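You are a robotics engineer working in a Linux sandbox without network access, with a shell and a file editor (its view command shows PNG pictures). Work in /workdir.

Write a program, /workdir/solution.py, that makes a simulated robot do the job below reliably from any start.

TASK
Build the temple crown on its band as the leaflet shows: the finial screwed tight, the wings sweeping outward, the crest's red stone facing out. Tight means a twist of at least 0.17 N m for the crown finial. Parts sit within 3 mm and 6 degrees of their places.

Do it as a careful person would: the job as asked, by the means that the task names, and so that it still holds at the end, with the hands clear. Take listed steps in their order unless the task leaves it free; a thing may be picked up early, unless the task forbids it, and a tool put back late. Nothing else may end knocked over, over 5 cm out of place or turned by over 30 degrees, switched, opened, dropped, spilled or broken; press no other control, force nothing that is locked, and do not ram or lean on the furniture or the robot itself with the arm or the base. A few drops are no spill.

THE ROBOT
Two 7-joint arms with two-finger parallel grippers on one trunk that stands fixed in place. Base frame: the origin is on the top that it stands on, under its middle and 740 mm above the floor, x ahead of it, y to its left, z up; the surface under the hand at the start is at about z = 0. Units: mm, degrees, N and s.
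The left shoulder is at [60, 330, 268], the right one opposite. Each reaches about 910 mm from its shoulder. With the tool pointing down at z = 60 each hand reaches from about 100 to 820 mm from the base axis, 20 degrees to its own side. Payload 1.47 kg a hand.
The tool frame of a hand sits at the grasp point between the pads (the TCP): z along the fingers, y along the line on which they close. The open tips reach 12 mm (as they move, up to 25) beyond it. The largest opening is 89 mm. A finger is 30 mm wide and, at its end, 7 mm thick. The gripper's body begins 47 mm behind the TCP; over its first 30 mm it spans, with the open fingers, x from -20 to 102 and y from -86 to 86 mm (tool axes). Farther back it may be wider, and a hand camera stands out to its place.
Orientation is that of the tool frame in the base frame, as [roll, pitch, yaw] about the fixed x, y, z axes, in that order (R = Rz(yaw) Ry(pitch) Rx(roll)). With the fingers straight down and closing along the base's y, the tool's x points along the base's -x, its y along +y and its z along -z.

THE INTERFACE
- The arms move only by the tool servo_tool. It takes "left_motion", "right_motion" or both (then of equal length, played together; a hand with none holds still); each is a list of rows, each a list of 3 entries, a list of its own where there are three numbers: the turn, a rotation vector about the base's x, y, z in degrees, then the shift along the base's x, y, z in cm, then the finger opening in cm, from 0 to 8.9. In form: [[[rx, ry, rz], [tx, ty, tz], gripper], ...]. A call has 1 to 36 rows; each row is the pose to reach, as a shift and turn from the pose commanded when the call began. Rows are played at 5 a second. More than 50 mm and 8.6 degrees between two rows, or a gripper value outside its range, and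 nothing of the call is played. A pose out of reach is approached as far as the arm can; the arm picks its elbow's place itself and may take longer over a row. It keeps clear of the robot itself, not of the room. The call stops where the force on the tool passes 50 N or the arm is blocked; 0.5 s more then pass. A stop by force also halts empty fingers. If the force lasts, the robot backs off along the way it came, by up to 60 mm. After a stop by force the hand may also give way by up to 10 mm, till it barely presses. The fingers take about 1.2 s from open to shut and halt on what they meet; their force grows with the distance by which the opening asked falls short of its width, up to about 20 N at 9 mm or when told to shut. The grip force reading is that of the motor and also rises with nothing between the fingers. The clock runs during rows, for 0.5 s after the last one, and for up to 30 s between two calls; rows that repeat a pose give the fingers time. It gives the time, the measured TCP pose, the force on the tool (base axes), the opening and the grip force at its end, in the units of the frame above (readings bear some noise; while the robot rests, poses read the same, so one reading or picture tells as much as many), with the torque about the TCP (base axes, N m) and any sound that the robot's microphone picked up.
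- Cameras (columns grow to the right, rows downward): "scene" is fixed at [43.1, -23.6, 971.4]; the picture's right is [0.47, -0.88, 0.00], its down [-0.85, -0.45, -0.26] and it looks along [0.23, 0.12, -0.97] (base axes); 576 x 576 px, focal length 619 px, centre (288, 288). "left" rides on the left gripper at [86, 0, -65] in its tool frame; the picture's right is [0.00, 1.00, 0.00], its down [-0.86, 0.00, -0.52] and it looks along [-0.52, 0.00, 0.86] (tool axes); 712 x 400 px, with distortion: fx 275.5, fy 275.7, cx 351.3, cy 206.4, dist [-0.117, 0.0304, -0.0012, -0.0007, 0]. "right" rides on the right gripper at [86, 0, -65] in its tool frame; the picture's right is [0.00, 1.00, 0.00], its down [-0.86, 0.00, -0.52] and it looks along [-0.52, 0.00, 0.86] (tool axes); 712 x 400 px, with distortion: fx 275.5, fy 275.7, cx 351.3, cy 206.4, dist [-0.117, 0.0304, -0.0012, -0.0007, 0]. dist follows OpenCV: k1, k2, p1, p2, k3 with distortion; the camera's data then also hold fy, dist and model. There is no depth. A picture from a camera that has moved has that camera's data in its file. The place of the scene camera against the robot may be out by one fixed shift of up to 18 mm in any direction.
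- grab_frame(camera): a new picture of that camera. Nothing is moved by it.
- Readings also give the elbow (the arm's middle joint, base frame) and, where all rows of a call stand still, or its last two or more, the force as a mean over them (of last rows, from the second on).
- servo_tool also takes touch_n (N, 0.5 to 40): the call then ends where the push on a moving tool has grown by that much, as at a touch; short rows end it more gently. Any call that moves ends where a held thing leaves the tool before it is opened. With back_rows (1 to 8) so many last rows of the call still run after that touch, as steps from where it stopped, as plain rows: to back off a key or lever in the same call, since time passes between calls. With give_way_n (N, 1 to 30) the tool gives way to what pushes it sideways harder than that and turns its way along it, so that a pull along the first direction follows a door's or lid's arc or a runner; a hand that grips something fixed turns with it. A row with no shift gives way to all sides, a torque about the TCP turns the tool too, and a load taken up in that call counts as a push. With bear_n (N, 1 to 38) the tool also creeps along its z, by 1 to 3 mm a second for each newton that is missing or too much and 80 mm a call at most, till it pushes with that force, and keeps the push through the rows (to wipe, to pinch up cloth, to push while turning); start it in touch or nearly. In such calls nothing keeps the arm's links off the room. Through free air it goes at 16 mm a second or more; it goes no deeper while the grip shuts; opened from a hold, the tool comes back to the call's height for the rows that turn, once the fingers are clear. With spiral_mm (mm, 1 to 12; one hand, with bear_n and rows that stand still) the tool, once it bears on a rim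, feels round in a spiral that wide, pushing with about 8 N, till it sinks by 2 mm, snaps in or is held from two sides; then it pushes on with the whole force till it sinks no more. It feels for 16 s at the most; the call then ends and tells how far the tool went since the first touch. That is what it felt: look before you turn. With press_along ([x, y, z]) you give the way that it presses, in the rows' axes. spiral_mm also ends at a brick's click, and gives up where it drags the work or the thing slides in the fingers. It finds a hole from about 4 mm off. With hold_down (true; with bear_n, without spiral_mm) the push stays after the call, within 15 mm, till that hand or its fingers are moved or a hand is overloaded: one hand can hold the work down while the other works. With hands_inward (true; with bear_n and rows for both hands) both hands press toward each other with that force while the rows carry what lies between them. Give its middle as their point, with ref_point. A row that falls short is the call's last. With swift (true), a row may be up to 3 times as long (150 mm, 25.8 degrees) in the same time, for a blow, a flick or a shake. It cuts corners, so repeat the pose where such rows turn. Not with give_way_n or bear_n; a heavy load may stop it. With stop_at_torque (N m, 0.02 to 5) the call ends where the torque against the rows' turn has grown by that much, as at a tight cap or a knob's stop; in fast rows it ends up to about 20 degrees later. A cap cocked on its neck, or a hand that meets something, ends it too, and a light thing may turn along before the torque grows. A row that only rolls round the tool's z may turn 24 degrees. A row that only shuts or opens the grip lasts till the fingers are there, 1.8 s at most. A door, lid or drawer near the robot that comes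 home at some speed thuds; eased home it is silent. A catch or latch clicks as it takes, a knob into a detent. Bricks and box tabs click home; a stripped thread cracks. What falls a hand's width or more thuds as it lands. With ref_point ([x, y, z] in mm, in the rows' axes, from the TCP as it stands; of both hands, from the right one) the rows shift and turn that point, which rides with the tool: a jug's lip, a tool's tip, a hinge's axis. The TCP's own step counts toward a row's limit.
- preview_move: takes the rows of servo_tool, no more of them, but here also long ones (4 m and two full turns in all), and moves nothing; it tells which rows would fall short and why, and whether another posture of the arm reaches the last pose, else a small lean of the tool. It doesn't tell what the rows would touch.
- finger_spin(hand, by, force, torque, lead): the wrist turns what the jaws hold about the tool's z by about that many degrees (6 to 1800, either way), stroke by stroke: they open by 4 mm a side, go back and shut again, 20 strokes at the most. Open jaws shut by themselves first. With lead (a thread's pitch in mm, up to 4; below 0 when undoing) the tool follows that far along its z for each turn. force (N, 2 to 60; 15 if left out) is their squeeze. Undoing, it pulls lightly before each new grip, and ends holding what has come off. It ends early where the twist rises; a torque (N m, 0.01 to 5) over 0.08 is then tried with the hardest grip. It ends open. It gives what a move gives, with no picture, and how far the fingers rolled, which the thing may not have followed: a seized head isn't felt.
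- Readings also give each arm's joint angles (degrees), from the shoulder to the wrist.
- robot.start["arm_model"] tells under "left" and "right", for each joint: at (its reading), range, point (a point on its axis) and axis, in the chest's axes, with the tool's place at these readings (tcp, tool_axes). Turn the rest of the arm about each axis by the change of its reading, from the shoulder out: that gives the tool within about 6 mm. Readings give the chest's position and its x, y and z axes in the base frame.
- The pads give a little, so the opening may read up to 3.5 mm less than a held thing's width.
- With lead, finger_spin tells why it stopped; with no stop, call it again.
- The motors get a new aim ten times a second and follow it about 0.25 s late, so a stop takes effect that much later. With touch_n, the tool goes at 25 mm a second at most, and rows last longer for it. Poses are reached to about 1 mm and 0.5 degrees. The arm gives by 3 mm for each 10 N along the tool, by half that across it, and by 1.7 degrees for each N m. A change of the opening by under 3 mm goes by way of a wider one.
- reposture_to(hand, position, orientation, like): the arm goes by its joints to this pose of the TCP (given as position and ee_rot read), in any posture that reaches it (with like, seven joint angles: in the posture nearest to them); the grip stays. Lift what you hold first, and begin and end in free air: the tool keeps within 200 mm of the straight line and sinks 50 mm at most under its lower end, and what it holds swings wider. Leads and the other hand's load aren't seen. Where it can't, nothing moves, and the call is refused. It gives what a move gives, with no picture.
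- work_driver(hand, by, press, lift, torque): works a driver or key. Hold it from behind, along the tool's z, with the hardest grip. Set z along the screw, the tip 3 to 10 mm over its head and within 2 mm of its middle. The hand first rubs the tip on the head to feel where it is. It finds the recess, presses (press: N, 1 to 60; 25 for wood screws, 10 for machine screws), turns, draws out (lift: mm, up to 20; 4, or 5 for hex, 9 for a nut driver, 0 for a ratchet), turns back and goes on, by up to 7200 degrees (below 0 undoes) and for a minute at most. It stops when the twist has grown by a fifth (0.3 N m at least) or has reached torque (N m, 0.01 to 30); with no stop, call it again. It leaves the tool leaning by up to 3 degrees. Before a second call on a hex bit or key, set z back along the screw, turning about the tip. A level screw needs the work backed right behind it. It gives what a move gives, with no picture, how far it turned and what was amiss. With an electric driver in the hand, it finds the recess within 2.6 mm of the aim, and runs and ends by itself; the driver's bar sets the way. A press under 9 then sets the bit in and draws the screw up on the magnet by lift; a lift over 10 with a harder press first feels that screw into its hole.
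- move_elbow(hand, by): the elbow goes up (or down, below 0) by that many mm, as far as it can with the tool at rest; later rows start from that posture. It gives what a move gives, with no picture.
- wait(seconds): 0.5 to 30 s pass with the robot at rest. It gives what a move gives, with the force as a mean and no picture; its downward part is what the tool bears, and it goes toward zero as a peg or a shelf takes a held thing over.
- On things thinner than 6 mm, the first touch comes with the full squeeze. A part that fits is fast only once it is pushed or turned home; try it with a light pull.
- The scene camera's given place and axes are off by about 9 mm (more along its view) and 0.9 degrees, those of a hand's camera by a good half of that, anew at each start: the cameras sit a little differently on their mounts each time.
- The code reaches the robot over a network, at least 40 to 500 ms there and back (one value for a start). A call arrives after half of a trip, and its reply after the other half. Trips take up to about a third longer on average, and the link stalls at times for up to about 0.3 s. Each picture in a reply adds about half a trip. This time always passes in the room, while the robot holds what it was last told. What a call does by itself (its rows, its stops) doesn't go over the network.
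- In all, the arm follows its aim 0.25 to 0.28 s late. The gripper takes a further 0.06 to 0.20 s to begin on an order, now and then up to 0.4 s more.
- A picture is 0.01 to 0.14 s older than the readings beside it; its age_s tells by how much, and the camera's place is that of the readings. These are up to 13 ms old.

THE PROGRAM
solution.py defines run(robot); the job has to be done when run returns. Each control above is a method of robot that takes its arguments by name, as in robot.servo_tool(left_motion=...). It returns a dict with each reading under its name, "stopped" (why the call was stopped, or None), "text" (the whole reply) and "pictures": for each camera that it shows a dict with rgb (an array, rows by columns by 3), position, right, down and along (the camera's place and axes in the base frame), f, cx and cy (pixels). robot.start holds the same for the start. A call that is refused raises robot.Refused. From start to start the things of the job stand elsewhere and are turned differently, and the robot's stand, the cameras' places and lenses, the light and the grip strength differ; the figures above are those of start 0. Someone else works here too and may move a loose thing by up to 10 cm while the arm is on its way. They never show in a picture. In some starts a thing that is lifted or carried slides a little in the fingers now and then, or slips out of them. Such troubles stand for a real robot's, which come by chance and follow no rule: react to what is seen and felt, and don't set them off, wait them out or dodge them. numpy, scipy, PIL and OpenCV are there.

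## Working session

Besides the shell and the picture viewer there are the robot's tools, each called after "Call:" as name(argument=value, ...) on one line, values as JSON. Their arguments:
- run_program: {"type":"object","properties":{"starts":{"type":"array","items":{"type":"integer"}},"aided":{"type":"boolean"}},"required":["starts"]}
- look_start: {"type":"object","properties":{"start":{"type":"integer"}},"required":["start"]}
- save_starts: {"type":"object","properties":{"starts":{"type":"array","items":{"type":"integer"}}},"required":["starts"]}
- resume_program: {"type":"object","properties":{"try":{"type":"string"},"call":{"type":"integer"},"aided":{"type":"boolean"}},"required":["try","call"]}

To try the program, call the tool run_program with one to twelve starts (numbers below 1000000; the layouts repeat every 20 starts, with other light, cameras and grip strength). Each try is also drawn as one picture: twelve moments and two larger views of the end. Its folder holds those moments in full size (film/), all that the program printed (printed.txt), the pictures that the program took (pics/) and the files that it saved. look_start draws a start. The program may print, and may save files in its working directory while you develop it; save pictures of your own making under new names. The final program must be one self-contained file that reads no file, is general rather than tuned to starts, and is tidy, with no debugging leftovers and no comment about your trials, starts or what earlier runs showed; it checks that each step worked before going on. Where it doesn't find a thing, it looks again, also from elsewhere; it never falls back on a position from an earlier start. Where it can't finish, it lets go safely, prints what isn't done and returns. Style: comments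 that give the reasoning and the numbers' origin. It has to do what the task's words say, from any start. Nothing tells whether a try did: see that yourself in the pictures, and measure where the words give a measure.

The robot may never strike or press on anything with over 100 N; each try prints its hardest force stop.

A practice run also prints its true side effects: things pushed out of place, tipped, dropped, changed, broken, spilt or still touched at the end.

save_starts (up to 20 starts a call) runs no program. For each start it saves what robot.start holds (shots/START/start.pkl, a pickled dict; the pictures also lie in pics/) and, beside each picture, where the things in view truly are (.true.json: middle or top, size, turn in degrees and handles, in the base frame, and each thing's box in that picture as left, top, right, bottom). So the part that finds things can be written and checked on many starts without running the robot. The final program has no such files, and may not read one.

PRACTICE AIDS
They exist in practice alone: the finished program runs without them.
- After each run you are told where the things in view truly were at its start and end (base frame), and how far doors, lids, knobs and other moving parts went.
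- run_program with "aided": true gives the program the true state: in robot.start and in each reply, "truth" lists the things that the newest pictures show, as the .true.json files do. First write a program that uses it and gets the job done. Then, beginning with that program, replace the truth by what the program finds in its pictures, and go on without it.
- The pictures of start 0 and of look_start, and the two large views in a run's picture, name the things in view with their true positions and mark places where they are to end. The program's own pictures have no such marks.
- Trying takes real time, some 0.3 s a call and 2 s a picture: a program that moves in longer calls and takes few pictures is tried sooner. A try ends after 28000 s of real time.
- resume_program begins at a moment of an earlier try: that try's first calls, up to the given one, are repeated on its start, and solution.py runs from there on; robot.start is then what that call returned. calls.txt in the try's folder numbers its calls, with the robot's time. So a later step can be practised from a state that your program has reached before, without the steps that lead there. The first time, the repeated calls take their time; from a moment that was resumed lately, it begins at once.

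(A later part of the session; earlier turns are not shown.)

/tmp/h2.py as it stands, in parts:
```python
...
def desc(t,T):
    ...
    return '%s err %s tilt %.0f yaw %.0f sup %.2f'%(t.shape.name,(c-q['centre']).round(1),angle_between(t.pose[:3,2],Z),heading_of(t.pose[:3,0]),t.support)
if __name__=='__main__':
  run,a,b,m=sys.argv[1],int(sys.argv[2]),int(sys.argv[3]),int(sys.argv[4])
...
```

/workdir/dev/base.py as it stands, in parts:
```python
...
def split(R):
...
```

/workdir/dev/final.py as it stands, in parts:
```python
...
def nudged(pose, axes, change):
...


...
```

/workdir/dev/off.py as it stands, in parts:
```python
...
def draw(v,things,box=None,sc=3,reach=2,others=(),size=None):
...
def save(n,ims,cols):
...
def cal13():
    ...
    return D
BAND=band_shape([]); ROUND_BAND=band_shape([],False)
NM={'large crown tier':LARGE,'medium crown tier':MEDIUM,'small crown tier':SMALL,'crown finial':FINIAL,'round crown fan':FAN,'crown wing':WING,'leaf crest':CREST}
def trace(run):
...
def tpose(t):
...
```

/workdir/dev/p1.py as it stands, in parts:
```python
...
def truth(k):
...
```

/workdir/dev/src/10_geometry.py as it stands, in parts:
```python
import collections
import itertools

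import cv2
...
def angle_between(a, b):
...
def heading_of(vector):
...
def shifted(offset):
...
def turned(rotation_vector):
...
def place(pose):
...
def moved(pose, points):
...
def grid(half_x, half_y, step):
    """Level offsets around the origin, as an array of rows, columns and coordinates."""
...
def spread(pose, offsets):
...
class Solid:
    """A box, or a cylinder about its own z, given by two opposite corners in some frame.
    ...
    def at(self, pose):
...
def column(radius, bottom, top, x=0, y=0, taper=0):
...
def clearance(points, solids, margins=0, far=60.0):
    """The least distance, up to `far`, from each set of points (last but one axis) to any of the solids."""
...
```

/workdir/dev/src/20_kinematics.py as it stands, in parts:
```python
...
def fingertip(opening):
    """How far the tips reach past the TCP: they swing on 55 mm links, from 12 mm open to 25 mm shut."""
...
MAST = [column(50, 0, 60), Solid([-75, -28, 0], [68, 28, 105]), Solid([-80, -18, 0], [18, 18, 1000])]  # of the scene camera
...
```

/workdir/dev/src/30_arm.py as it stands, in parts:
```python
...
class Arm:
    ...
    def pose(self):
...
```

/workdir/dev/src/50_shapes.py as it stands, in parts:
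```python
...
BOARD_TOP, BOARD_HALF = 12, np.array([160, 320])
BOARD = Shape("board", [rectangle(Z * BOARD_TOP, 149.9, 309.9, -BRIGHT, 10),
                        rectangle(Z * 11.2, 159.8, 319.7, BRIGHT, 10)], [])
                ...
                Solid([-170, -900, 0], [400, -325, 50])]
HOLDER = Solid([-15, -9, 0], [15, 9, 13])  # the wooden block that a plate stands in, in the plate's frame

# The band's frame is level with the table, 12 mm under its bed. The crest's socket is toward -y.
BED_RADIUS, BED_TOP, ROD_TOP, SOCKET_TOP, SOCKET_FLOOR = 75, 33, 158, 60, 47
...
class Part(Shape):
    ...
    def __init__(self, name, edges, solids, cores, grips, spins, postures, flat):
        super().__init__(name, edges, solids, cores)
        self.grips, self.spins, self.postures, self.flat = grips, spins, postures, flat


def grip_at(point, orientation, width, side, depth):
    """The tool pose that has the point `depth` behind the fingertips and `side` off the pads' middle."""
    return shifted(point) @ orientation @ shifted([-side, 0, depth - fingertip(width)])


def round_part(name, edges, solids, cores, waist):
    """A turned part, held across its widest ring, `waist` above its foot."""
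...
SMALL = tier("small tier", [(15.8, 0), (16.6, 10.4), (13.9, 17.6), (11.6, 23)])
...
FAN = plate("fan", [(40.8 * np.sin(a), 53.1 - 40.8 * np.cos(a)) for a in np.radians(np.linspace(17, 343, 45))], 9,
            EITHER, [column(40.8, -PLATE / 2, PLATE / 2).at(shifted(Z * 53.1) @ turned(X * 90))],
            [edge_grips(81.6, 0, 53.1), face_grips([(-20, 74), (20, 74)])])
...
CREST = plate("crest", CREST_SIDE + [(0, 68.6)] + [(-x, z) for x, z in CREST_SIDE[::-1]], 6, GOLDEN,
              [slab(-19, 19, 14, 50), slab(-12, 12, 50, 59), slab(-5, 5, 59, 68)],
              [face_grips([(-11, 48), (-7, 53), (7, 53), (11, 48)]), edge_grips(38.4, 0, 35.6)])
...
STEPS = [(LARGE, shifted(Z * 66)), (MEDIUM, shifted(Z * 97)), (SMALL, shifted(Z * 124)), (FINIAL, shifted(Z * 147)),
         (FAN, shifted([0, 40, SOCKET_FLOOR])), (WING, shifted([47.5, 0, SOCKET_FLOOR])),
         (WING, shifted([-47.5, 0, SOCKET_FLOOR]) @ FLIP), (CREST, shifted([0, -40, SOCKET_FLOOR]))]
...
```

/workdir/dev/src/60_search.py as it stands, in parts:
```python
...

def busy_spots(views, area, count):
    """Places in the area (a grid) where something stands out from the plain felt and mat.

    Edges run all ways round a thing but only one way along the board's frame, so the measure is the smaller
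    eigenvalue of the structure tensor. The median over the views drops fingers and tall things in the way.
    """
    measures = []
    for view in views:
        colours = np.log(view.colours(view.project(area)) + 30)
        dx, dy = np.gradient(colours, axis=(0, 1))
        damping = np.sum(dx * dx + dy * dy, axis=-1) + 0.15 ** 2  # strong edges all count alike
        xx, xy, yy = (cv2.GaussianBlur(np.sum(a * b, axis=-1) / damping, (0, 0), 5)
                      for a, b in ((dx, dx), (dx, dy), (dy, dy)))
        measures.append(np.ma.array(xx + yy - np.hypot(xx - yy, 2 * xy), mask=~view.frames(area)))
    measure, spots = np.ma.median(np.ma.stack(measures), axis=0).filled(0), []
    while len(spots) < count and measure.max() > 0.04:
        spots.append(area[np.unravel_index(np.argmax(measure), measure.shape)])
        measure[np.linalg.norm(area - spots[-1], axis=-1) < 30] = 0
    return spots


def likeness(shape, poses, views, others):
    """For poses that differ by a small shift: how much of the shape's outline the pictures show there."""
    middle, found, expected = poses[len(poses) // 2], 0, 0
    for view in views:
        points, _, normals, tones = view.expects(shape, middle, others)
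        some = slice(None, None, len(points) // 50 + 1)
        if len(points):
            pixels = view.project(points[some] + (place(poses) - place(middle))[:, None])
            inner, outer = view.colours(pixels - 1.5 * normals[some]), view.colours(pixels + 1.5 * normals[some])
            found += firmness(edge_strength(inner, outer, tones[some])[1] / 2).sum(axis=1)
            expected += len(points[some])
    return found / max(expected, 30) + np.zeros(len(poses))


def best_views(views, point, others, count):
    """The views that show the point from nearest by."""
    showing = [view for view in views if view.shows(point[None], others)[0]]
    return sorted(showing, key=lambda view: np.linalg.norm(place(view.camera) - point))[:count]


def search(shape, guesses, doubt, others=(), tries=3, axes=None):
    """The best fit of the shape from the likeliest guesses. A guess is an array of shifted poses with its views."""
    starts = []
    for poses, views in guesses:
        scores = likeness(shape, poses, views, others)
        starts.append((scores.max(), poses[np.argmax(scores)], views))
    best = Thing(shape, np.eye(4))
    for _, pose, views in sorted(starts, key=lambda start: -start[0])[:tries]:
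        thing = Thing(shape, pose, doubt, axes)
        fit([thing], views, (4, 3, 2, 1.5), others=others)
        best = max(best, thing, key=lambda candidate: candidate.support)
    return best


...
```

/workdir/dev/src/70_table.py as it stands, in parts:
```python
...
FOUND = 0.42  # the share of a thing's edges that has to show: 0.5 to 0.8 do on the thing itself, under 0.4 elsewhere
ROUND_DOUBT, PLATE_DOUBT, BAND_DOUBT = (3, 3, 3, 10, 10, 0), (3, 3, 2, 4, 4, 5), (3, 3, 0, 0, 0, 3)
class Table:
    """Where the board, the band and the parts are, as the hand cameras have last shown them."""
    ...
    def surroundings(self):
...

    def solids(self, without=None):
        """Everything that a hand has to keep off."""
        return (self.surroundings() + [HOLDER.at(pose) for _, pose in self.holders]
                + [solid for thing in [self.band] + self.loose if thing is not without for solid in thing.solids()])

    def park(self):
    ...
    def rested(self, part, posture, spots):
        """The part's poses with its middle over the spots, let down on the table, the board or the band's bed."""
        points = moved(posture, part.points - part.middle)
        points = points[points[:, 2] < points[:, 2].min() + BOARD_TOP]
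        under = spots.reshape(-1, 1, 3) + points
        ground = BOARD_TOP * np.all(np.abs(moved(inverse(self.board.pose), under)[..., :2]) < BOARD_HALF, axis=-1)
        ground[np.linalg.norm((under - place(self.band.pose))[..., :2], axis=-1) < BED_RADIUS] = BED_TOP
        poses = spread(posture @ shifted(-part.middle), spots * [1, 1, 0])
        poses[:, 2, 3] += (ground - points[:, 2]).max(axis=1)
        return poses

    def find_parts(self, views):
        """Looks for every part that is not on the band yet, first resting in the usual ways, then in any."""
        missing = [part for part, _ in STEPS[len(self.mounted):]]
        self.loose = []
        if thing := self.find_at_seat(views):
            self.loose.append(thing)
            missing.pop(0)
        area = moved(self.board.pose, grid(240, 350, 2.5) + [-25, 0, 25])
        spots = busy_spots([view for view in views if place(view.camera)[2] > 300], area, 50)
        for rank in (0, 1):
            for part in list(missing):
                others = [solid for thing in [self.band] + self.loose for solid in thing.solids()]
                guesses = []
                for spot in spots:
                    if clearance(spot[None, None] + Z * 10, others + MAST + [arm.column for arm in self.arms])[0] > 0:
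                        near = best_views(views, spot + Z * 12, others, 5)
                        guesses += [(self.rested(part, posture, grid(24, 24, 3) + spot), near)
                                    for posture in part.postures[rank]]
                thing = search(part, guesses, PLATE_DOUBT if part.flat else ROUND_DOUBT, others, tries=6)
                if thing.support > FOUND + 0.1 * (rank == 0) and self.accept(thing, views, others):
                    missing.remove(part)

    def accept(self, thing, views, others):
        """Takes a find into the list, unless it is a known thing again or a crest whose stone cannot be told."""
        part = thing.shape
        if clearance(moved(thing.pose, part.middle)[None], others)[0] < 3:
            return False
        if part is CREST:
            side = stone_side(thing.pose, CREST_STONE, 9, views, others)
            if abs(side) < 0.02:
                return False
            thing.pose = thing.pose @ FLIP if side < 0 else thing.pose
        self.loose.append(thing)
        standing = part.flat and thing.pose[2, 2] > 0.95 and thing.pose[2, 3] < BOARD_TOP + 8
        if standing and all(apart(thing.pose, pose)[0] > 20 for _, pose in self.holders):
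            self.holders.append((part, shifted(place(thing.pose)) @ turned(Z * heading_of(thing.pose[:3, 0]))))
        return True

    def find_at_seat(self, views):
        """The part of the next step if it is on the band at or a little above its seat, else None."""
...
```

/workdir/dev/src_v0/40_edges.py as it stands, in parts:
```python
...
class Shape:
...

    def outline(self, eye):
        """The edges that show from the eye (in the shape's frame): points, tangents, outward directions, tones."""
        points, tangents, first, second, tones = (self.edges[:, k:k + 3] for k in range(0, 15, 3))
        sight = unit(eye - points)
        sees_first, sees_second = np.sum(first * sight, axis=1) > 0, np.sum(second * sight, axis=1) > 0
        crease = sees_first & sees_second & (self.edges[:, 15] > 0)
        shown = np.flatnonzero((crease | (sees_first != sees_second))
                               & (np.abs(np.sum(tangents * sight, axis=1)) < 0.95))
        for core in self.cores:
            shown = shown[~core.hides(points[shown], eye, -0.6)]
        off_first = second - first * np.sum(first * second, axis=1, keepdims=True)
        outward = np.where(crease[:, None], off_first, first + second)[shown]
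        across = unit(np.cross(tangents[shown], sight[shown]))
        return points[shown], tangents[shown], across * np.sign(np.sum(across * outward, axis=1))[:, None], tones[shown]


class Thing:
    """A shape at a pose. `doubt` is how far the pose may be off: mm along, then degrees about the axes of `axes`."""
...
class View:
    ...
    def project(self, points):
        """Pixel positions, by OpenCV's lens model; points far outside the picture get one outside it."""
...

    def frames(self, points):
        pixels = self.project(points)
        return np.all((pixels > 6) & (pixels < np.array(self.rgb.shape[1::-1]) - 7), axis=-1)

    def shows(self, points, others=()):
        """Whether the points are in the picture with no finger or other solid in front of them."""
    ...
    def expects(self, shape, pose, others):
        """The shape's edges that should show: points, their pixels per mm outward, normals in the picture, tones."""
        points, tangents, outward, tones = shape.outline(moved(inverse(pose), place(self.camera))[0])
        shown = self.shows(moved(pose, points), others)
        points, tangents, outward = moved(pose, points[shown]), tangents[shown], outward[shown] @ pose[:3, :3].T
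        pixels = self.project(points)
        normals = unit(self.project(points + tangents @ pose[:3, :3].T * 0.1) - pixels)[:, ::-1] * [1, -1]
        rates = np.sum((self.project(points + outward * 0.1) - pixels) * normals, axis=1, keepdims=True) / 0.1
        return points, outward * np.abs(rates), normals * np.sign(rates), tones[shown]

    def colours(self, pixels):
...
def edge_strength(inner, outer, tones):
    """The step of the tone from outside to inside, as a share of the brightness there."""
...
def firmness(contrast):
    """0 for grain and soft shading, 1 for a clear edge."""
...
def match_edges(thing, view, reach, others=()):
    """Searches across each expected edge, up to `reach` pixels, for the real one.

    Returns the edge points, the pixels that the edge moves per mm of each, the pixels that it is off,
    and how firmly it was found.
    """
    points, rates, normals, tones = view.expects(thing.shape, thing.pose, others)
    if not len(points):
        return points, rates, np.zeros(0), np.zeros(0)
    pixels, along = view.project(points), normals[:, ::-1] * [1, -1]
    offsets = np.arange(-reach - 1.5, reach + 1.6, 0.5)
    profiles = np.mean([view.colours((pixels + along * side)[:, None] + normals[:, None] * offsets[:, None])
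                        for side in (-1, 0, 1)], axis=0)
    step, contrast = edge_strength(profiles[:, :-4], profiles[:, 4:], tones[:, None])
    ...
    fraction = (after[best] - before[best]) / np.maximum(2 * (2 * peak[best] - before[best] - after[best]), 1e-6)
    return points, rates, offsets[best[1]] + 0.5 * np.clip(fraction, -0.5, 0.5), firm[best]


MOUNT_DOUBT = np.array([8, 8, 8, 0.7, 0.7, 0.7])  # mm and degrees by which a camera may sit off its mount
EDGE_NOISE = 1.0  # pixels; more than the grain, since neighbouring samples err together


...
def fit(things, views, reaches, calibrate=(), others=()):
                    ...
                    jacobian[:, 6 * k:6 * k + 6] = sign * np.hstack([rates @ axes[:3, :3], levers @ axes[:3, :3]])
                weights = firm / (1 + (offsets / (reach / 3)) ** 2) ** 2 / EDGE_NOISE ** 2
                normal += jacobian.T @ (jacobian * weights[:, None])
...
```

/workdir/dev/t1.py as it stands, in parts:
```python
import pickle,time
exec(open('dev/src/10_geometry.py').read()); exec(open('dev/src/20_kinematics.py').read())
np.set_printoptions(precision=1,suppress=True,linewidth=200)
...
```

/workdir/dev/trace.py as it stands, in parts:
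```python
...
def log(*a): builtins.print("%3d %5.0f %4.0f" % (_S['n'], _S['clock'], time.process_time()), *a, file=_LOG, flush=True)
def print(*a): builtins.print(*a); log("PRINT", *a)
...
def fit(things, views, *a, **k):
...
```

View /workdir/view/f1.png

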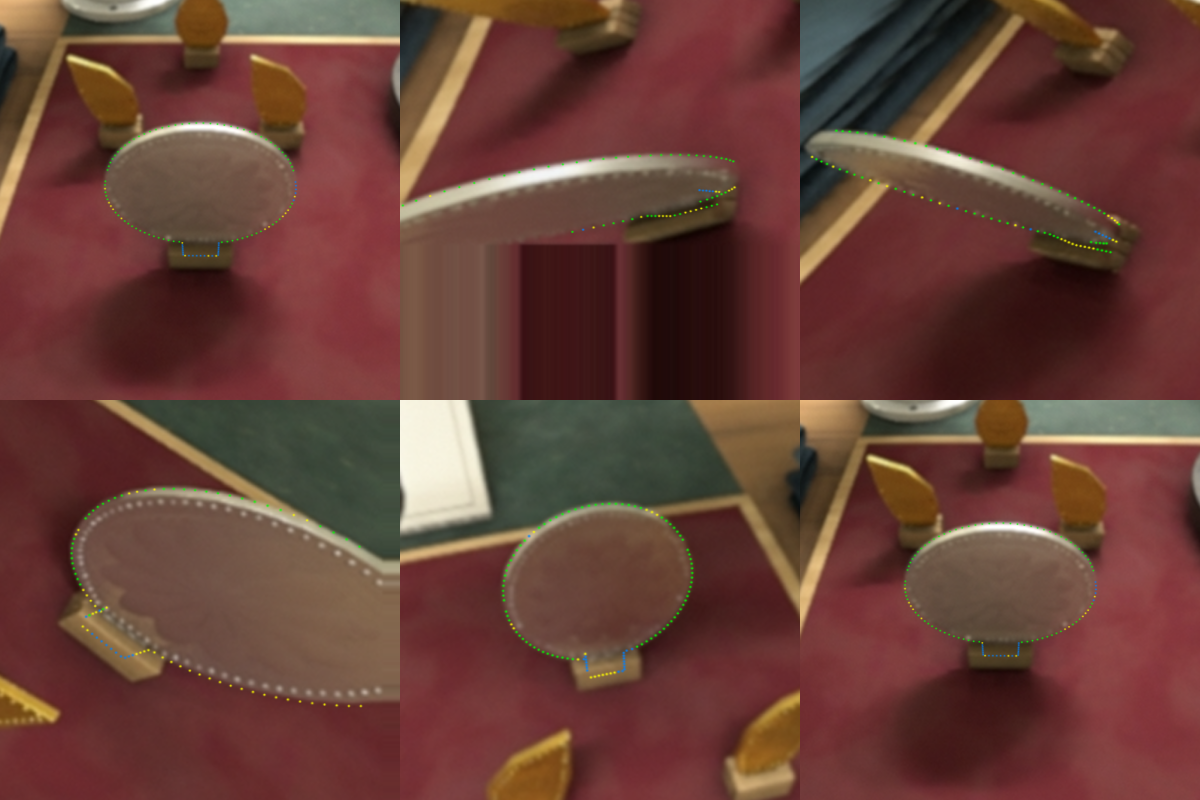

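```bash
cd /workdir; python3 - <<'E'
p='dev/src/40_edges.py'; s=open(p).read()
s=s.replace('''    def frames(self, points):''','''    def grain(self, point):
        """The pixels that count as one at that point: from nearer than 200 mm, a shape's own errors outweigh them."""
        return max(1.0, 200 / np.linalg.norm(place(self.camera) - point))

    def frames(self, points):''')
s=s.replace('''    """Searches across each expected edge, up to `reach` pixels, for the real one.

    Returns the edge points, the pixels that the edge moves per mm of each, the pixels that it is off,
    and how firmly it was found.
    """''','''    """Searches across each expected edge, up to `reach` grains, for the real one.

    Returns the edge points, the grains that the edge moves per mm of each, the grains that it is off,
    and how firmly it was found.
    """''')
s=s.replace('''    offsets = np.arange(-reach - 1.5, reach + 1.6, 0.5)
''','''    grain = view.grain(points.mean(axis=0))
    reach *= grain
    offsets = np.arange(-reach - 1.5, reach + 1.6, 0.5)
''')
s=s.replace("    return points, rates, offsets[best[1]] + 0.5 * np.clip(fraction, -0.5, 0.5), firm[best]","    return points, rates / grain, (offsets[best[1]] + 0.5 * np.clip(fraction, -0.5, 0.5)) / grain, firm[best]")
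s=s.replace("EDGE_NOISE = 1.0  # pixels; more than the grain, since neighbouring samples err together\n","").replace(" / EDGE_NOISE ** 2","")
open(p,'w').write(s)

p='dev/src/60_search.py'; s=open(p).read()
s=s.replace('''def busy_spots(views, area, count):
    """Places in the area (a grid) where something stands out from the plain felt and mat.''','''def busy_spots(views, area, known, count):
    """Places in the area (a grid), away from the known solids, where something stands out from the felt and the mat.''')
s=s.replace('''    while len(spots) < count''','''    measure[clearance(area[:, :, None], known) < 0] = 0
    while len(spots) < count''')
s=s.replace('''            inner, outer = view.colours(pixels - 1.5 * normals[some]), view.colours(pixels + 1.5 * normals[some])
''','''            across = 1.5 * view.grain(place(middle)) * normals[some]
            inner, outer = view.colours(pixels - across), view.colours(pixels + across)
''')
a=s.index('def best_views('); b=s.index('def search(')
s=s[:a]+'''def best_views(views, point, others, count):
    """Views that show the point from about 200 mm away, and from directions that differ."""
    views = [view for view in views if view.shows(point[None], others)[0]]
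    sights, chosen = np.array([place(view.camera) - point for view in views]).reshape(-1, 3), []
    faults = np.abs(np.log(np.linalg.norm(sights, axis=1) / 200))
    for _ in range(min(count, len(views))):
        best = np.argmin(faults)
        chosen.append(views[best])
        faults += np.exp(-angle_between(sights, sights[best]) / 20)
        faults[best] = np.inf
    return chosen


'''+s[b:]
s=s.replace('''        scores = likeness(shape, poses, views, others)
''','''        scores = likeness(shape, poses, views[:3], others)
''')
open(p,'w').write(s)

p='dev/src/50_shapes.py'; s=open(p).read()
s=s.replace("HOLDER = Solid([-15, -9, 0], [15, 9, 13])  # the wooden block that a plate stands in, in the plate's frame\n","HOLDER = Solid([-15, -9, 0], [15, 9, 13])  # the wooden block that a plate stands in, in the plate's frame\nHOLDER_FLOOR = 2  # above the felt\n")
open(p,'w').write(s)

p='dev/src/70_table.py'; s=open(p).read()
s=s.replace('''        poses[:, 2, 3] += (ground - points[:, 2]).max(axis=1)
''','''        poses[:, 2, 3] += (ground - points[:, 2]).max(axis=1) + HOLDER_FLOOR * (part.flat and posture[2, 2] > 0.9)
''')
a=s.index('    def find_parts('); b=s.index('    def accept(')
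s=s[:a]+'''    def find_parts(self, views):
        """Looks for every part not on the band yet: where it last was, then resting in the usual ways, then in any."""
        missing, earlier = [part for part, _ in STEPS[len(self.mounted):]], self.loose
        self.loose = []
        if thing := self.find_at_seat(views):
            self.loose.append(thing)
            missing.pop(0)
        for thing in earlier:
            if thing.shape in missing and self.find(thing.shape, [thing.pose[None]], views, FOUND):
                missing.remove(thing.shape)
        area = moved(self.board.pose, grid(240, 350, 2.5) + [-25, 0, 25])
        known = self.band.solids() + self.surroundings()[2:] + MAST + [arm.column for arm in self.arms]
        spots = busy_spots([view for view in views if place(view.camera)[2] > 300], area, known, 45) if missing else []
        # A part in an unusual posture can look a little like one in a usual posture, so that has to fit well.
        for rank, needed in ((0, FOUND + 0.1), (1, FOUND)):
            for part in list(missing):
                free = [spot for spot in spots if clearance(spot[None, None], self.things())[0] > 0]
                guesses = [self.rested(part, posture, grid(27, 27, 3) + spot)
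                           for spot in free for posture in part.postures[rank]]
                if self.find(part, guesses, views, needed):
                    missing.remove(part)

    def find(self, part, guesses, views, needed):
        """Lists the part as loose if it fits at one of the guesses, and is neither a known thing again nor unclear."""
        others = self.things()
        near = functools.cache(lambda *spot: best_views(views, np.array(spot), others, 6))
        guesses = [(poses, near(*moved(poses[len(poses) // 2], part.middle)[0].round())) for poses in guesses]
        thing = search(part, guesses, PLATE_DOUBT if part.flat else ROUND_DOUBT, others, tries=6)
        if thing.support < needed or clearance(moved(thing.pose, part.middle)[None], others)[0] < 3:
            return False
'''+s[s.index('        if part is CREST:'):]
s=s.replace('''    def solids(self, without=None):
        """Everything that a hand has to keep off."""
        return (self.surroundings() + [HOLDER.at(pose) for _, pose in self.holders]
                + [solid for thing in [self.band] + self.loose if thing is not without for solid in thing.solids()])
''','''    def things(self, without=None):
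        return [solid for thing in [self.band] + self.loose if thing is not without for solid in thing.solids()]

    def solids(self, without=None):
        """Everything that a hand has to keep off."""
        return self.surroundings() + [HOLDER.at(pose) for _, pose in self.holders] + self.things(without)
''')
open(p,'w').write(s)
p='dev/src/10_geometry.py'; s=open(p).read()
s=s.replace("import itertools\n","import functools\nimport itertools\n")
open(p,'w').write(s)
E
cat > dev/v11.py <<'E'
exec(open('/tmp/h2.py').read().split("if __name__")[0])
D=cal13()
for r in list(D)[int(sys.argv[1])::2]:
    V,A,T=D[r]
    for h in A: A[h].column=column(52,0,330,60,330 if h=='left' else -330)
    tb=Table(list(A.values())); t=T['bedded crown band'][0]; tb.band=Thing(BAND,shifted([*t['centre'][:2],0])@turned(Z*t['yaw'])); tb.board=Thing(BOARD,shifted([*T['red work board'][0]['centre'][:2],0]))
    t0=time.time(); tb.find_parts(V); out=[]
    for t in tb.loose:
        c=moved(t.pose,t.shape.middle)[0]; q=min(T[[n for n in NM if NM[n] is t.shape][0]],key=lambda q:np.linalg.norm(q['centre']-c))
        out.append('%s %.1f/%.2f%s'%(t.shape.name[:3],np.linalg.norm(c-q['centre']),t.support,' y%.0f'%heading_of(t.pose[:3,0]) if t.shape is CREST else ''))
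    print(r[4:],len(tb.loose),'%.0fs'%(time.time()-t0),' | '.join(out),flush=True)
E
cp /tmp/h2.py dev/h2.py; sed -i 's#/tmp/h2.py#/workdir/dev/h2.py#' dev/v11.py
(python3 dev/v11.py 0 > /tmp/a.txt 2>&1 & python3 dev/v11.py 1 > /tmp/b.txt 2>&1; wait); cat /tmp/a.txt /tmp/b.txt
```

```text
start3 6 124s lar 0.5/0.78 | med 0.5/0.61 | sma 0.7/0.73 | fin 0.4/0.61 | win 0.6/0.59 | cre 1.1/0.56 y-90
start16 5 128s lar 0.3/0.69 | med 0.3/0.72 | sma 0.4/0.65 | fin 0.9/0.67 | fan 0.6/0.58
start7 6 121s lar 0.3/0.65 | med 0.8/0.61 | sma 0.3/0.73 | fin 0.8/0.56 | win 0.7/0.54 | cre 1.3/0.53 y-89
```

```bash
cd /workdir; cat > /tmp/h4.py <<'E'
exec(open('/workdir/dev/h2.py').read().split("if __name__")[0])
def data():
    D=cal13()
    for r in D:
        V,A,T=D[r]
        for h in A: A[h].column=column(52,0,330,60,330 if h=='left' else -330)
        tb=Table(list(A.values())); t=T['bedded crown band'][0]; tb.band=Thing(BAND,shifted([*t['centre'][:2],0])@turned(Z*t['yaw'])); tb.board=Thing(BOARD,shifted([*T['red work board'][0]['centre'][:2],0]))
        yield r,V,tb,T
    V,tb=trace('015_start7'); yield '015_7',V[:18],tb,V[17].truth
if __name__=='__main__':
  for r,views,self,T in data():
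    area = moved(self.board.pose, grid(240, 350, 2.5) + [-25, 0, 25])
    known = self.band.solids() + self.surroundings()[2:] + MAST + [arm.column for arm in self.arms]
    spots = np.array(busy_spots([view for view in views if place(view.camera)[2] > 300], area, known, 45)); print(r,len(views),len(spots))
    for n,p in NM.items():
        for t in T[n]:
            d=np.abs(spots[:,:2]-t['centre'][:2]).max(1); k=d.argmin(); s='  %s spot #%d d %.0f'%(p.name,k,d[k])
            if p.flat:
                others=self.things(); near=best_views(views,spots[k]*[1,1,0]+Z*t['centre'][2],others,6); th=Thing(p,tpose(t),PLATE_DOUBT); fit([th],near,(4,3,2,1.5),others=others)
                P=self.rested(p,p.postures[0][3],grid(27,27,3)+spots[k]); l=likeness(p,P,near[:3],others)
                s+=' views %s true sup %.2f like %.2f off %s'%([(views.index(v),int(np.linalg.norm(place(v.camera)-t['centre']))) for v in near],th.support,l.max(),(place(P[l.argmax()])-place(tpose(t))).round())
            if p.flat or d[k]>15 or k>20: print(s)
E
python3 /tmp/h4.py
```

```text
013_start3 23 45
  fan spot #14 d 22 views [(19, 214), (15, 170), (1, 274), (18, 263), (17, 169), (5, 300)] true sup 0.54 like 0.40 off [0. 2. 1.]
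  wing spot #34 d 15 views [(18, 177), (15, 233), (19, 149), (5, 265), (17, 140), (1, 302)] true sup 0.55 like 0.52 off [ 0. -1.  0.]
  wing spot #22 d 8 views [(19, 168), (15, 267), (21, 167), (18, 253), (17, 129), (22, 241)] true sup 0.45 like 0.23 off [ 2. -2.  0.]
  crest spot #17 d 18 views [(21, 176), (22, 149), (15, 318), (4, 373), (19, 97), (3, 426)] true sup 0.47 like 0.36 off [ 1. -0.  0.]
013_start7 21 45
  large tier spot #24 d 12
  fan spot #33 d 8 views [(15, 176), (16, 173), (17, 174), (1, 263), (8, 272), (18, 229)] true sup 0.54 like 0.45 off [0. 2. 1.]
  wing spot #35 d 12 views [(17, 198), (15, 237), (18, 150), (1, 270), (5, 285), (3, 348)] true sup 0.48 like 0.39 off [ 2. -0.  0.]
  wing spot #17 d 40 views [(19, 166), (16, 181), (17, 126), (20, 268), (15, 274), (5, 341)] true sup 0.47 like 0.19 off [ -4. -16.   0.]
  crest spot #39 d 10 views [(19, 173), (20, 176), (17, 178), (18, 166), (5, 284), (15, 324)] true sup 0.50 like 0.36 off [-1. -1.  0.]
013_start16 21 45
  large tier spot #24 d 2
  fan spot #18 d 12 views [(16, 165), (17, 164), (1, 251), (15, 164), (18, 222), (5, 273)] true sup 0.59 like 0.52 off [ 0. -1.  1.]
  wing spot #3 d 12 views [(20, 196), (0, 235), (7, 238), (15, 257), (5, 249), (9, 308)] true sup 0.35 like 0.46 off [-0.  0.  0.]
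  wing spot #2 d 12 views [(18, 225), (15, 226), (19, 158), (17, 118), (20, 256), (1, 330)] true sup 0.53 like 0.40 off [-2.  0.  0.]
  crest spot #3 d 82 views [(7, 269), (0, 279), (15, 313), (5, 285), (9, 385), (1, 366)] true sup 0.46 like 0.22 off [82. 40.  0.]
015_7 18 45
  fan spot #15 d 22 views [(16, 205), (12, 255), (7, 278), (0, 288), (10, 381), (17, 287)] true sup 0.60 like 0.41 off [-1.  1.  1.]
  wing spot #14 d 13 views [(7, 231), (16, 271), (12, 267), (17, 245), (10, 345), (0, 331)] true sup 0.59 like 0.54 off [ 1. -1.  0.]
  wing spot #6 d 15 views [(17, 260), (16, 274), (12, 323), (0, 320), (15, 336), (10, 430)] true sup 0.58 like 0.61 off [-0. -0.  0.]
  crest spot #13 d 15 views [(17, 215), (8, 250), (15, 271), (16, 330), (10, 392), (0, 358)] true sup 0.57 like 0.55 off [-1. -0.  0.]
```

```bash
cd /workdir; python3 - <<'E'
p='dev/src/60_search.py'; s=open(p).read()
a=s.index('def busy_spots('); b=s.index('def best_views(')
s=s[:a]+'''def likeness(shape, poses, view, others):
    """For poses that differ by a small shift: how much of the shape's outline the picture shows there, 0 to 1."""
    middle = poses[len(poses) // 2]
    points, _, normals, tones = view.expects(shape, middle, others)
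    if not len(points):
        return np.zeros(len(poses))
    some = slice(None, None, len(points) // 40 + 1)
    pixels = view.project(points[some] + (place(poses) - place(middle))[:, None])
    across = 1.5 * view.grain(place(middle)) * normals[some]
    contrast = edge_strength(view.colours(pixels - across), view.colours(pixels + across), tones[some])[1]
    return firmness(contrast / 2).sum(axis=1) / max(len(points[some]), 20)


'''+s[b:]
a=s.index('    starts = []\n'); b=s.index('        thing = Thing(shape, pose, doubt, axes)')
s=s[:a]+'''    rivals = [(np.zeros(len(poses)), poses, views) for poses, views in guesses if views]
    for k in range(3):  # picture by picture, the worse three quarters drop out
        rivals = [(scores + likeness(shape, poses, views[k % len(views)], others), poses, views)
                  for scores, poses, views in rivals]
        rivals = sorted(rivals, key=lambda rival: -rival[0].max())[:max(len(rivals) // 4, 2 * tries)]
    best = Thing(shape, np.eye(4))
    for scores, poses, views in rivals[:tries]:
'''+s[b:].replace('Thing(shape, pose, doubt, axes)','Thing(shape, poses[np.argmax(scores)], doubt, axes)')
open(p,'w').write(s)

p='dev/src/40_edges.py'; s=open(p).read()
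s=s.replace('''    def outline(self, eye):''','''    def covers(self, pose):
        """Solids that are sure to be there when the shape is at this pose."""
        return []

    def outline(self, eye):''')
s=s.replace("shown = self.shows(moved(pose, points), others)","shown = self.shows(moved(pose, points), [*others, *shape.covers(pose)])")
open(p,'w').write(s)

p='dev/src/50_shapes.py'; s=open(p).read()
s=s.replace('''        self.grips, self.spins, self.postures, self.flat = grips, spins, postures, flat
''','''        self.grips, self.spins, self.postures, self.flat = grips, spins, postures, flat

    def in_holder(self, pose):
        """Nothing else keeps a plate upright on the board."""
        return self.flat and pose[2, 2] > 0.95 and pose[2, 3] < BOARD_TOP + 8

    def covers(self, pose):
        return [HOLDER.at(pose)] if self.in_holder(pose) else []
''')
open(p,'w').write(s)

p='dev/src/70_table.py'; s=open(p).read()
a=s.index('        area = moved(self.board.pose, grid(240'); b=s.index('                if self.find(part, guesses, views, needed):')
s=s[:a]+'''        tiles = moved(self.board.pose, grid(199.5, 342, 57).reshape(-1, 3) - 40 * X)  # the board and the mat before it
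        # A part in an unusual posture can look a little like one in a usual posture, so that has to fit well.
        for rank, needed in ((0, FOUND + 0.08), (1, FOUND)):
            for part in list(missing):
                guesses = [self.rested(part, posture, grid(27, 27, 3) + tile)
                           for tile in tiles for posture in part.postures[rank]]
'''+s[b:]
s=s.replace('''        standing = part.flat and thing.pose[2, 2] > 0.95 and thing.pose[2, 3] < BOARD_TOP + 8
        if standing and''','''        if part.in_holder(thing.pose) and''')
s=s.replace('''        near = functools.cache(lambda *spot: best_views(views, np.array(spot), others, 6))
        guesses = [(poses, near(*moved(poses[len(poses) // 2], part.middle)[0].round())) for poses in guesses]''','''        near = functools.cache(lambda *spot: best_views(views, np.array(spot), [], 6))
        guesses = [(poses, near(*moved(poses[len(poses) // 2], part.middle)[0].round(-1))) for poses in guesses]''')
open(p,'w').write(s)
E
cp /tmp/h4.py dev/h4.py; cat > dev/v11.py <<'E'
exec(open('/workdir/dev/h4.py').read().split("if __name__=='__main__':\n  for")[0])
for r,V,tb,T in list(data())[int(sys.argv[1])::2]:
    t0=time.time(); tb.find_parts(V); out=[]
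    for t in tb.loose:
        c=moved(t.pose,t.shape.middle)[0]; q=min(T[[n for n in NM if NM[n] is t.shape][0]],key=lambda q:np.linalg.norm(q['centre']-c))
        out.append('%s %.1f/%.2f%s'%(t.shape.name[:3],np.linalg.norm(c-q['centre']),t.support,' y%.0f'%heading_of(t.pose[:3,0]) if t.shape is CREST else ''))
    print(r[4:],len(tb.loose),'%.0fs'%(time.time()-t0),' | '.join(out),flush=True)
E
(python3 dev/v11.py 0 > /tmp/a.txt 2>&1 & python3 dev/v11.py 1 > /tmp/b.txt 2>&1; wait); cat /tmp/a.txt /tmp/b.txt
```

```text
start3 8 26s lar 0.4/0.76 | med 0.7/0.59 | sma 0.7/0.72 | fin 0.6/0.59 | fan 0.3/0.61 | win 1.1/0.72 | win 1.1/0.70 | cre 1.1/0.79 y-89
start16 7 41s lar 0.5/0.71 | med 0.4/0.73 | fin 1.1/0.52 | fan 0.7/0.53 | win 0.8/0.71 | win 0.8/0.58 | cre 0.6/0.69 y-89
start7 7 143s lar 0.3/0.65 | med 0.8/0.61 | sma 0.4/0.71 | fin 1.3/0.56 | win 0.8/0.72 | win 1.3/0.63 | cre 1.6/0.69 y-89
7 7 192s lar 0.3/0.74 | med 1.0/0.61 | sma 0.3/0.76 | fin 0.4/0.60 | win 0.3/0.79 | win 0.3/0.78 | cre 1.3/0.75 y-90
```

```bash
cd /workdir; cat > /tmp/h5.py <<'E'
exec(open('/workdir/dev/h4.py').read().split("if __name__=='__main__':\n  for")[0])
def search(shape, guesses, doubt, others=(), tries=3, axes=None):
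    err=lambda P: np.linalg.norm(moved(P,shape.middle)[...,0,:]-C,axis=-1)
    rivals = [(np.zeros(len(poses)), poses, views) for poses, views in guesses if views]
    for k in range(3):
        rivals = [(scores + likeness(shape, poses, views[k % len(views)], others), poses, views) for scores, poses, views in rivals]
        rivals = sorted(rivals, key=lambda rival: -rival[0].max())
        print('  round',k,len(rivals),[(n,round(r[0].max(),2),round(float(err(r[1][r[0].argmax()])),1),[V.index(v) for v in r[2]]) for n,r in enumerate(rivals) if err(r[1]).min()<4][:2],'top',round(rivals[0][0].max(),2))
        rivals=rivals[:max(len(rivals) // 4, 2 * tries)]
    for scores, poses, views in rivals[:tries]:
        thing = Thing(shape, poses[np.argmax(scores)], doubt, axes); fit([thing], views, (4, 3, 2, 1.5), others=others); print('    %.2f %.2f err %.1f tilt %.0f'%(scores.max(),thing.support,err(thing.pose),angle_between(thing.pose[:3,2],Z)),end='')
    print(); return thing
D=list(data())
for i,part,n in ((1,FAN,'round crown fan'),(3,FAN,'round crown fan'),(2,SMALL,'small crown tier')):
    r,V,self,T=D[i]; C=np.array(T[n][0]['centre']); print(r,T[n][0])
    tiles = moved(self.board.pose, grid(199.5, 342, 57).reshape(-1, 3) - 40 * X)
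    self.find(part,[self.rested(part, posture, grid(27, 27, 3) + tile) for tile in tiles for posture in part.postures[0]],V,2)
E
python3 /tmp/h5.py
```

```text
013_start7 {'name': 'round crown fan', 'centre': [355.0, -250.0, 60.0], 'size': [82.0, 4.0, 94.0], 'yaw': -90.0, 'tilt': 0, 'foot_top_z': [13.0, 107.0]}
  round 0 408 [(57, np.float64(0.53), 2.7, [17, 18, 1, 8, 15, 16]), (62, np.float64(0.52), 2.0, [16, 15, 17, 8, 2, 18])] top 0.97
  round 1 102 [(16, np.float64(1.0), 2.7, [17, 18, 1, 8, 15, 16]), (17, np.float64(0.99), 2.7, [17, 18, 1, 8, 15, 16])] top 1.42
  round 2 25 [(19, np.float64(1.12), 13.3, [17, 18, 1, 8, 15, 16]), (21, np.float64(1.09), 2.7, [17, 18, 1, 8, 15, 16])] top 1.75
    1.75 0.14 err 401.4 tilt 0    1.74 0.14 err 401.4 tilt 0    1.63 0.10 err 387.8 tilt 1    1.58 0.11 err 387.8 tilt 1    1.52 0.19 err 364.3 tilt 0    1.52 0.19 err 364.3 tilt 0
015_7 {'name': 'round crown fan', 'centre': [355.0, -250.0, 60.0], 'size': [82.0, 4.0, 94.0], 'yaw': -90.0, 'tilt': 0, 'foot_top_z': [13.0, 107.0]}
  round 0 416 [(64, np.float64(0.48), 2.2, [16, 7, 9, 0, 17, 14]), (81, np.float64(0.46), 2.0, [16, 7, 9, 0, 17, 14])] top 1.0
  round 1 104 [(7, np.float64(1.3), 2.2, [16, 7, 9, 0, 17, 14]), (16, np.float64(1.15), 2.2, [16, 7, 9, 0, 17, 14])] top 1.44
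  round 2 26 [(11, np.float64(1.46), 2.0, [16, 7, 9, 0, 17, 14]), (13, np.float64(1.4), 2.2, [16, 7, 9, 0, 17, 14])] top 1.68
    1.68 0.26 err 532.3 tilt 2    1.66 0.26 err 527.2 tilt 1    1.65 0.26 err 527.2 tilt 1    1.64 0.28 err 537.9 tilt 2    1.63 0.25 err 532.1 tilt 2    1.61 0.28 err 537.9 tilt 2
013_start16 {'name': 'small crown tier', 'centre': [426.0, 201.0, 24.0], 'size': [32.0, 32.0, 23.0], 'yaw': -7.0, 'tilt': 0, 'foot_top_z': [12.0, 35.0]}
  round 0 208 [(63, np.float64(0.31), 12.2, [11, 12, 14, 5, 15, 2]), (68, np.float64(0.31), 9.4, [11, 12, 14, 5, 15, 2])] top 0.63
  round 1 52 [] top 0.91
  round 2 13 [] top 1.1
    1.10 0.20 err 614.8 tilt 179    1.08 0.21 err 653.1 tilt 2    1.06 0.19 err 602.1 tilt 179    1.03 0.19 err 642.8 tilt 3    0.93 0.12 err 126.7 tilt 3    0.91 0.00 err 302.8 tilt 180
```

```bash
cd /workdir; cat > /tmp/h6.py <<'E'
exec(open('/workdir/dev/h4.py').read().split("if __name__=='__main__':\n  for")[0])
def mk(w,pen,div):
  def likeness(shape, poses, view, others):
    middle = poses[len(poses) // 2]
    points, _, normals, tones = view.expects(shape, middle, others)
    if not len(points): return np.zeros(len(poses))
    some = slice(None, None, len(points) // 40 + 1)
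    pixels = view.project(points[some] + (place(poses) - place(middle))[:, None])
    across = w * view.grain(place(middle)) * normals[some]; along=across[:, ::-1] * [1, -1]
    c = edge_strength(view.colours(pixels - across), view.colours(pixels + across), tones[some])[1]
    if pen: c=c-pen*np.abs(edge_strength(view.colours(pixels - along), view.colours(pixels + along), tones[some])[1])
    return firmness(c / div).sum(axis=1) / max(len(points[some]), 20)
  return likeness
cfg=[[(1.5,0,2),(2.5,0,2),(2.5,1,2)],[(2.5,2,1),(2,2,1),(2,3,0.7)]][int(sys.argv[1])]
D=list(data()); V,tb=trace('015_start12'); D.append(('12',V[32:50],tb,V[49].truth))
for c in cfg:
  L=mk(*c); out=[]
  for r,V,self,T in D:
    tiles = moved(self.board.pose, grid(171, 285, 57).reshape(-1, 3) - 40 * X); others=self.things()
    for n in ('round crown fan','small crown tier','crown finial'):
        part=NM[n]; C=np.array(T[n][0]['centre']); rivals=[]
        for tile in tiles:
            vs=best_views(V,tile+Z*(12+part.middle[2]),[],6)
            for posture in part.postures[0][:2]: P=self.rested(part, posture, grid(27, 27, 3) + tile); rivals+=[(np.zeros(len(P)),P,vs)]*bool(vs)
        s=''
        for k in range(3):
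            rivals = sorted([(sc + L(part, P, vs[k % len(vs)], others), P, vs) for sc,P,vs in rivals], key=lambda rival: -rival[0].max())
            err=[np.linalg.norm(moved(x[1],part.middle)[...,0,:]-C,axis=-1) for x in rivals]
            tr=[i for i,e in enumerate(err) if e.min()<4] or [999]; s+='%d,'%tr[0]
            if k==2 and tr[0]<999: s+='(%.1f/%.1f)'%(rivals[tr[0]][0][err[tr[0]]<4].max(),max([x[0].max() for x,e in zip(rivals,err) if e.min()>40]))
            rivals=rivals[:max(len(rivals)//2,12)]
        out.append(s)
  print(c,' '.join(out),flush=True)
E
(python3 /tmp/h6.py 0 > /tmp/a.txt 2>&1 & python3 /tmp/h6.py 1 > /tmp/b.txt 2>&1; wait); cat /tmp/a.txt /tmp/b.txt
```

```text
(1.5, 0, 2) 9,1,0,(1.7/1.6) 6,0,0,(1.7/1.2) 1,0,0,(2.3/0.7) 4,0,0,(1.6/1.5) 0,0,0,(2.4/1.1) 0,0,0,(1.8/0.6) 4,3,0,(1.9/1.5) 15,0,0,(1.7/1.0) 0,0,0,(1.5/0.7) 8,0,0,(2.0/1.5) 0,0,0,(2.5/1.8) 0,0,0,(2.1/0.9) 8,4,5,(1.4/1.8) 0,0,0,(1.9/1.4) 0,0,0,(2.4/1.0)
(2.5, 0, 2) 7,0,0,(2.3/2.2) 13,0,0,(1.9/1.6) 1,0,0,(2.6/1.0) 4,1,0,(2.3/2.0) 0,0,0,(2.5/1.4) 0,0,0,(2.3/1.0) 5,0,0,(2.4/1.9) 14,0,0,(1.8/1.3) 0,0,0,(2.2/1.0) 9,0,0,(2.3/1.7) 0,0,0,(2.7/2.3) 0,0,0,(2.4/1.3) 10,3,7,(1.7/2.2) 0,0,0,(2.4/1.9) 0,0,0,(2.6/1.4)
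(2.5, 1, 2) 8,2,1,(1.9/2.1) 7,0,0,(1.5/1.3) 1,0,0,(2.4/0.5) 5,3,0,(1.8/1.6) 0,0,0,(2.2/1.1) 0,0,0,(1.8/0.5) 6,1,0,(1.9/1.5) 23,1,0,(1.5/0.9) 0,0,0,(1.9/0.5) 11,0,0,(2.1/1.6) 0,0,0,(2.4/1.6) 0,0,0,(1.8/0.8) 11,3,3,(1.3/1.7) 0,0,0,(2.1/1.5) 1,0,0,(2.4/0.8)
(2.5, 2, 1) 8,1,1,(2.0/2.3) 10,0,0,(1.4/1.4) 1,0,0,(2.3/0.6) 5,3,0,(2.0/1.8) 0,0,0,(2.0/1.1) 0,0,0,(1.9/0.8) 6,0,0,(2.2/1.5) 12,2,0,(1.4/0.9) 0,0,0,(2.0/0.7) 5,0,0,(2.2/1.6) 0,0,0,(2.3/1.6) 0,0,0,(1.6/0.7) 11,4,3,(1.4/1.6) 1,0,0,(2.0/1.5) 1,0,0,(2.1/0.8)
(2, 2, 1) 8,1,1,(1.9/2.1) 7,0,0,(1.4/1.2) 1,0,0,(2.3/0.5) 5,2,0,(1.9/1.6) 0,0,0,(2.1/1.0) 0,0,0,(1.9/0.7) 4,0,0,(2.1/1.4) 10,2,0,(1.4/0.9) 0,0,0,(1.8/0.6) 6,0,0,(2.2/1.6) 0,0,0,(2.4/1.5) 0,0,0,(1.6/0.7) 10,3,3,(1.3/1.5) 0,0,0,(1.8/1.3) 1,0,0,(2.1/0.8)
(2, 3, 0.7) 8,1,1,(1.9/2.1) 7,0,0,(1.2/1.1) 1,0,0,(2.0/0.5) 5,3,0,(1.8/1.6) 0,0,0,(1.9/0.9) 0,0,0,(1.7/0.7) 4,0,0,(2.0/1.4) 8,3,0,(1.1/0.7) 0,0,0,(1.7/0.6) 7,0,0,(1.9/1.5) 0,0,0,(2.2/1.4) 0,0,0,(1.4/0.6) 11,5,5,(1.2/1.4) 1,0,0,(1.7/1.2) 1,0,0,(1.9/0.7)
```

```bash
cd /workdir; python3 - <<'E'
p='dev/src/60_search.py'; s=open(p).read()
s=s.replace('''    for k in range(3):  # picture by picture, the worse three quarters drop out
''','''    for k in range(max([len(views) for _, views in guesses])):  # picture by picture, the worse two thirds drop out
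''').replace("len(rivals) // 4, 2 * tries","len(rivals) // 3, 3 * tries").replace("across = 1.5 * view.grain","across = 2 * view.grain")
open(p,'w').write(s)
p='dev/src/70_table.py'; s=open(p).read()
s=s.replace("grid(199.5, 342, 57).reshape(-1, 3) - 40 * X)","grid(199.5, 285, 57).reshape(-1, 3) - 55 * X)")
open(p,'w').write(s)
p='dev/h4.py'; s=open(p).read()
s=s.replace("V[17].truth\n","V[17].truth\n    V,tb=trace('015_start12'); yield '015_12',V[32:50],tb,V[49].truth\n")
open(p,'w').write(s)
E
(python3 dev/v11.py 0 > /tmp/a.txt 2>&1 & python3 dev/v11.py 1 > /tmp/b.txt 2>&1; wait); cat /tmp/a.txt /tmp/b.txt
cat > /tmp/h7.py <<'E'
exec(open('/workdir/dev/h2.py').read().split("if __name__")[0])
V,tb=trace('015_start7')
for k,n in ((19,'large crown tier'),(24,'medium crown tier'),(29,'small crown tier'),(34,'crown finial')):
    v=V[k]; t=v.truth[n][0]; part=NM[n]; tool=v.tool; P=shifted(t['centre'])@shifted(-part.middle)
    pads = tool @ shifted(Z * (fingertip(part.grips[0].width) - 10)); slides = grid(10, 10, 2)[..., [0, 2, 1]] @ tool[:3, :3].T
    th=Thing(part,P,(1.5, 0.5, 1.5, 1, 3, 1),pads); fit([th],[v],(3,2,1.5),others=tb.band.solids()); print('local',desc(th,v.truth))
    guesses = [(spread(nudged(P, pads, np.r_[0, 0, 0, Y * swivel]), slides), [v]) for swivel in range(-24, 25, 6)]
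    seen = search(part, guesses, (3, 0.5, 3, 1, 5, 1), tb.band.solids(), axes=pads); print('search',desc(seen,v.truth))
    if k==34: save('f1',[draw(v,[x],(t['centre'],50),sc=5,size=500) for x in (th,seen)],2)
E
python3 /tmp/h7.py
```

```text
start3 8 29s lar 0.4/0.78 | med 0.7/0.59 | sma 0.7/0.69 | fin 0.4/0.60 | fan 0.5/0.53 | win 1.1/0.76 | win 0.6/0.74 | cre 1.1/0.79 y-89
start16 6 101s lar 0.5/0.68 | med 0.3/0.71 | fin 1.1/0.59 | fan 0.6/0.67 | win 0.3/0.72 | cre 0.5/0.71 y-89
12 5 179s lar 0.5/0.59 | med 0.6/0.72 | fin 0.9/0.60 | win 1.4/0.63 | cre 1.1/0.65 y-90
start7 8 29s lar 0.4/0.63 | med 0.8/0.61 | sma 0.4/0.72 | fin 1.3/0.56 | fan 0.9/0.62 | win 1.4/0.77 | win 0.8/0.72 | cre 1.6/0.73 y-89
7 8 28s lar 0.4/0.72 | med 1.0/0.63 | sma 0.4/0.74 | fin 0.6/0.59 | fan 0.4/0.72 | win 0.3/0.77 | win 0.4/0.78 | cre 1.1/0.76 y-90
local large tier err [ 0.   0.2 -0.4] tilt 0 yaw -0 sup 0.83
search large tier err [ 0.   0.3 -0.4] tilt 1 yaw -0 sup 0.83
local medium tier err [-0.2  0.3  0.3] tilt 1 yaw -0 sup 0.69
search medium tier err [-0.2  0.   0.5] tilt 2 yaw -0 sup 0.69
local small tier err [-0.1  0.6  0.4] tilt 1 yaw 0 sup 0.69
search small tier err [-0.1  2.5 -0.7] tilt 2 yaw 0 sup 0.72
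local finial err [-0.9  0.7  0.4] tilt 0 yaw -0 sup 0.43
search finial err [-2.2  1.7 -0.1] tilt 1 yaw -0 sup 0.50
```

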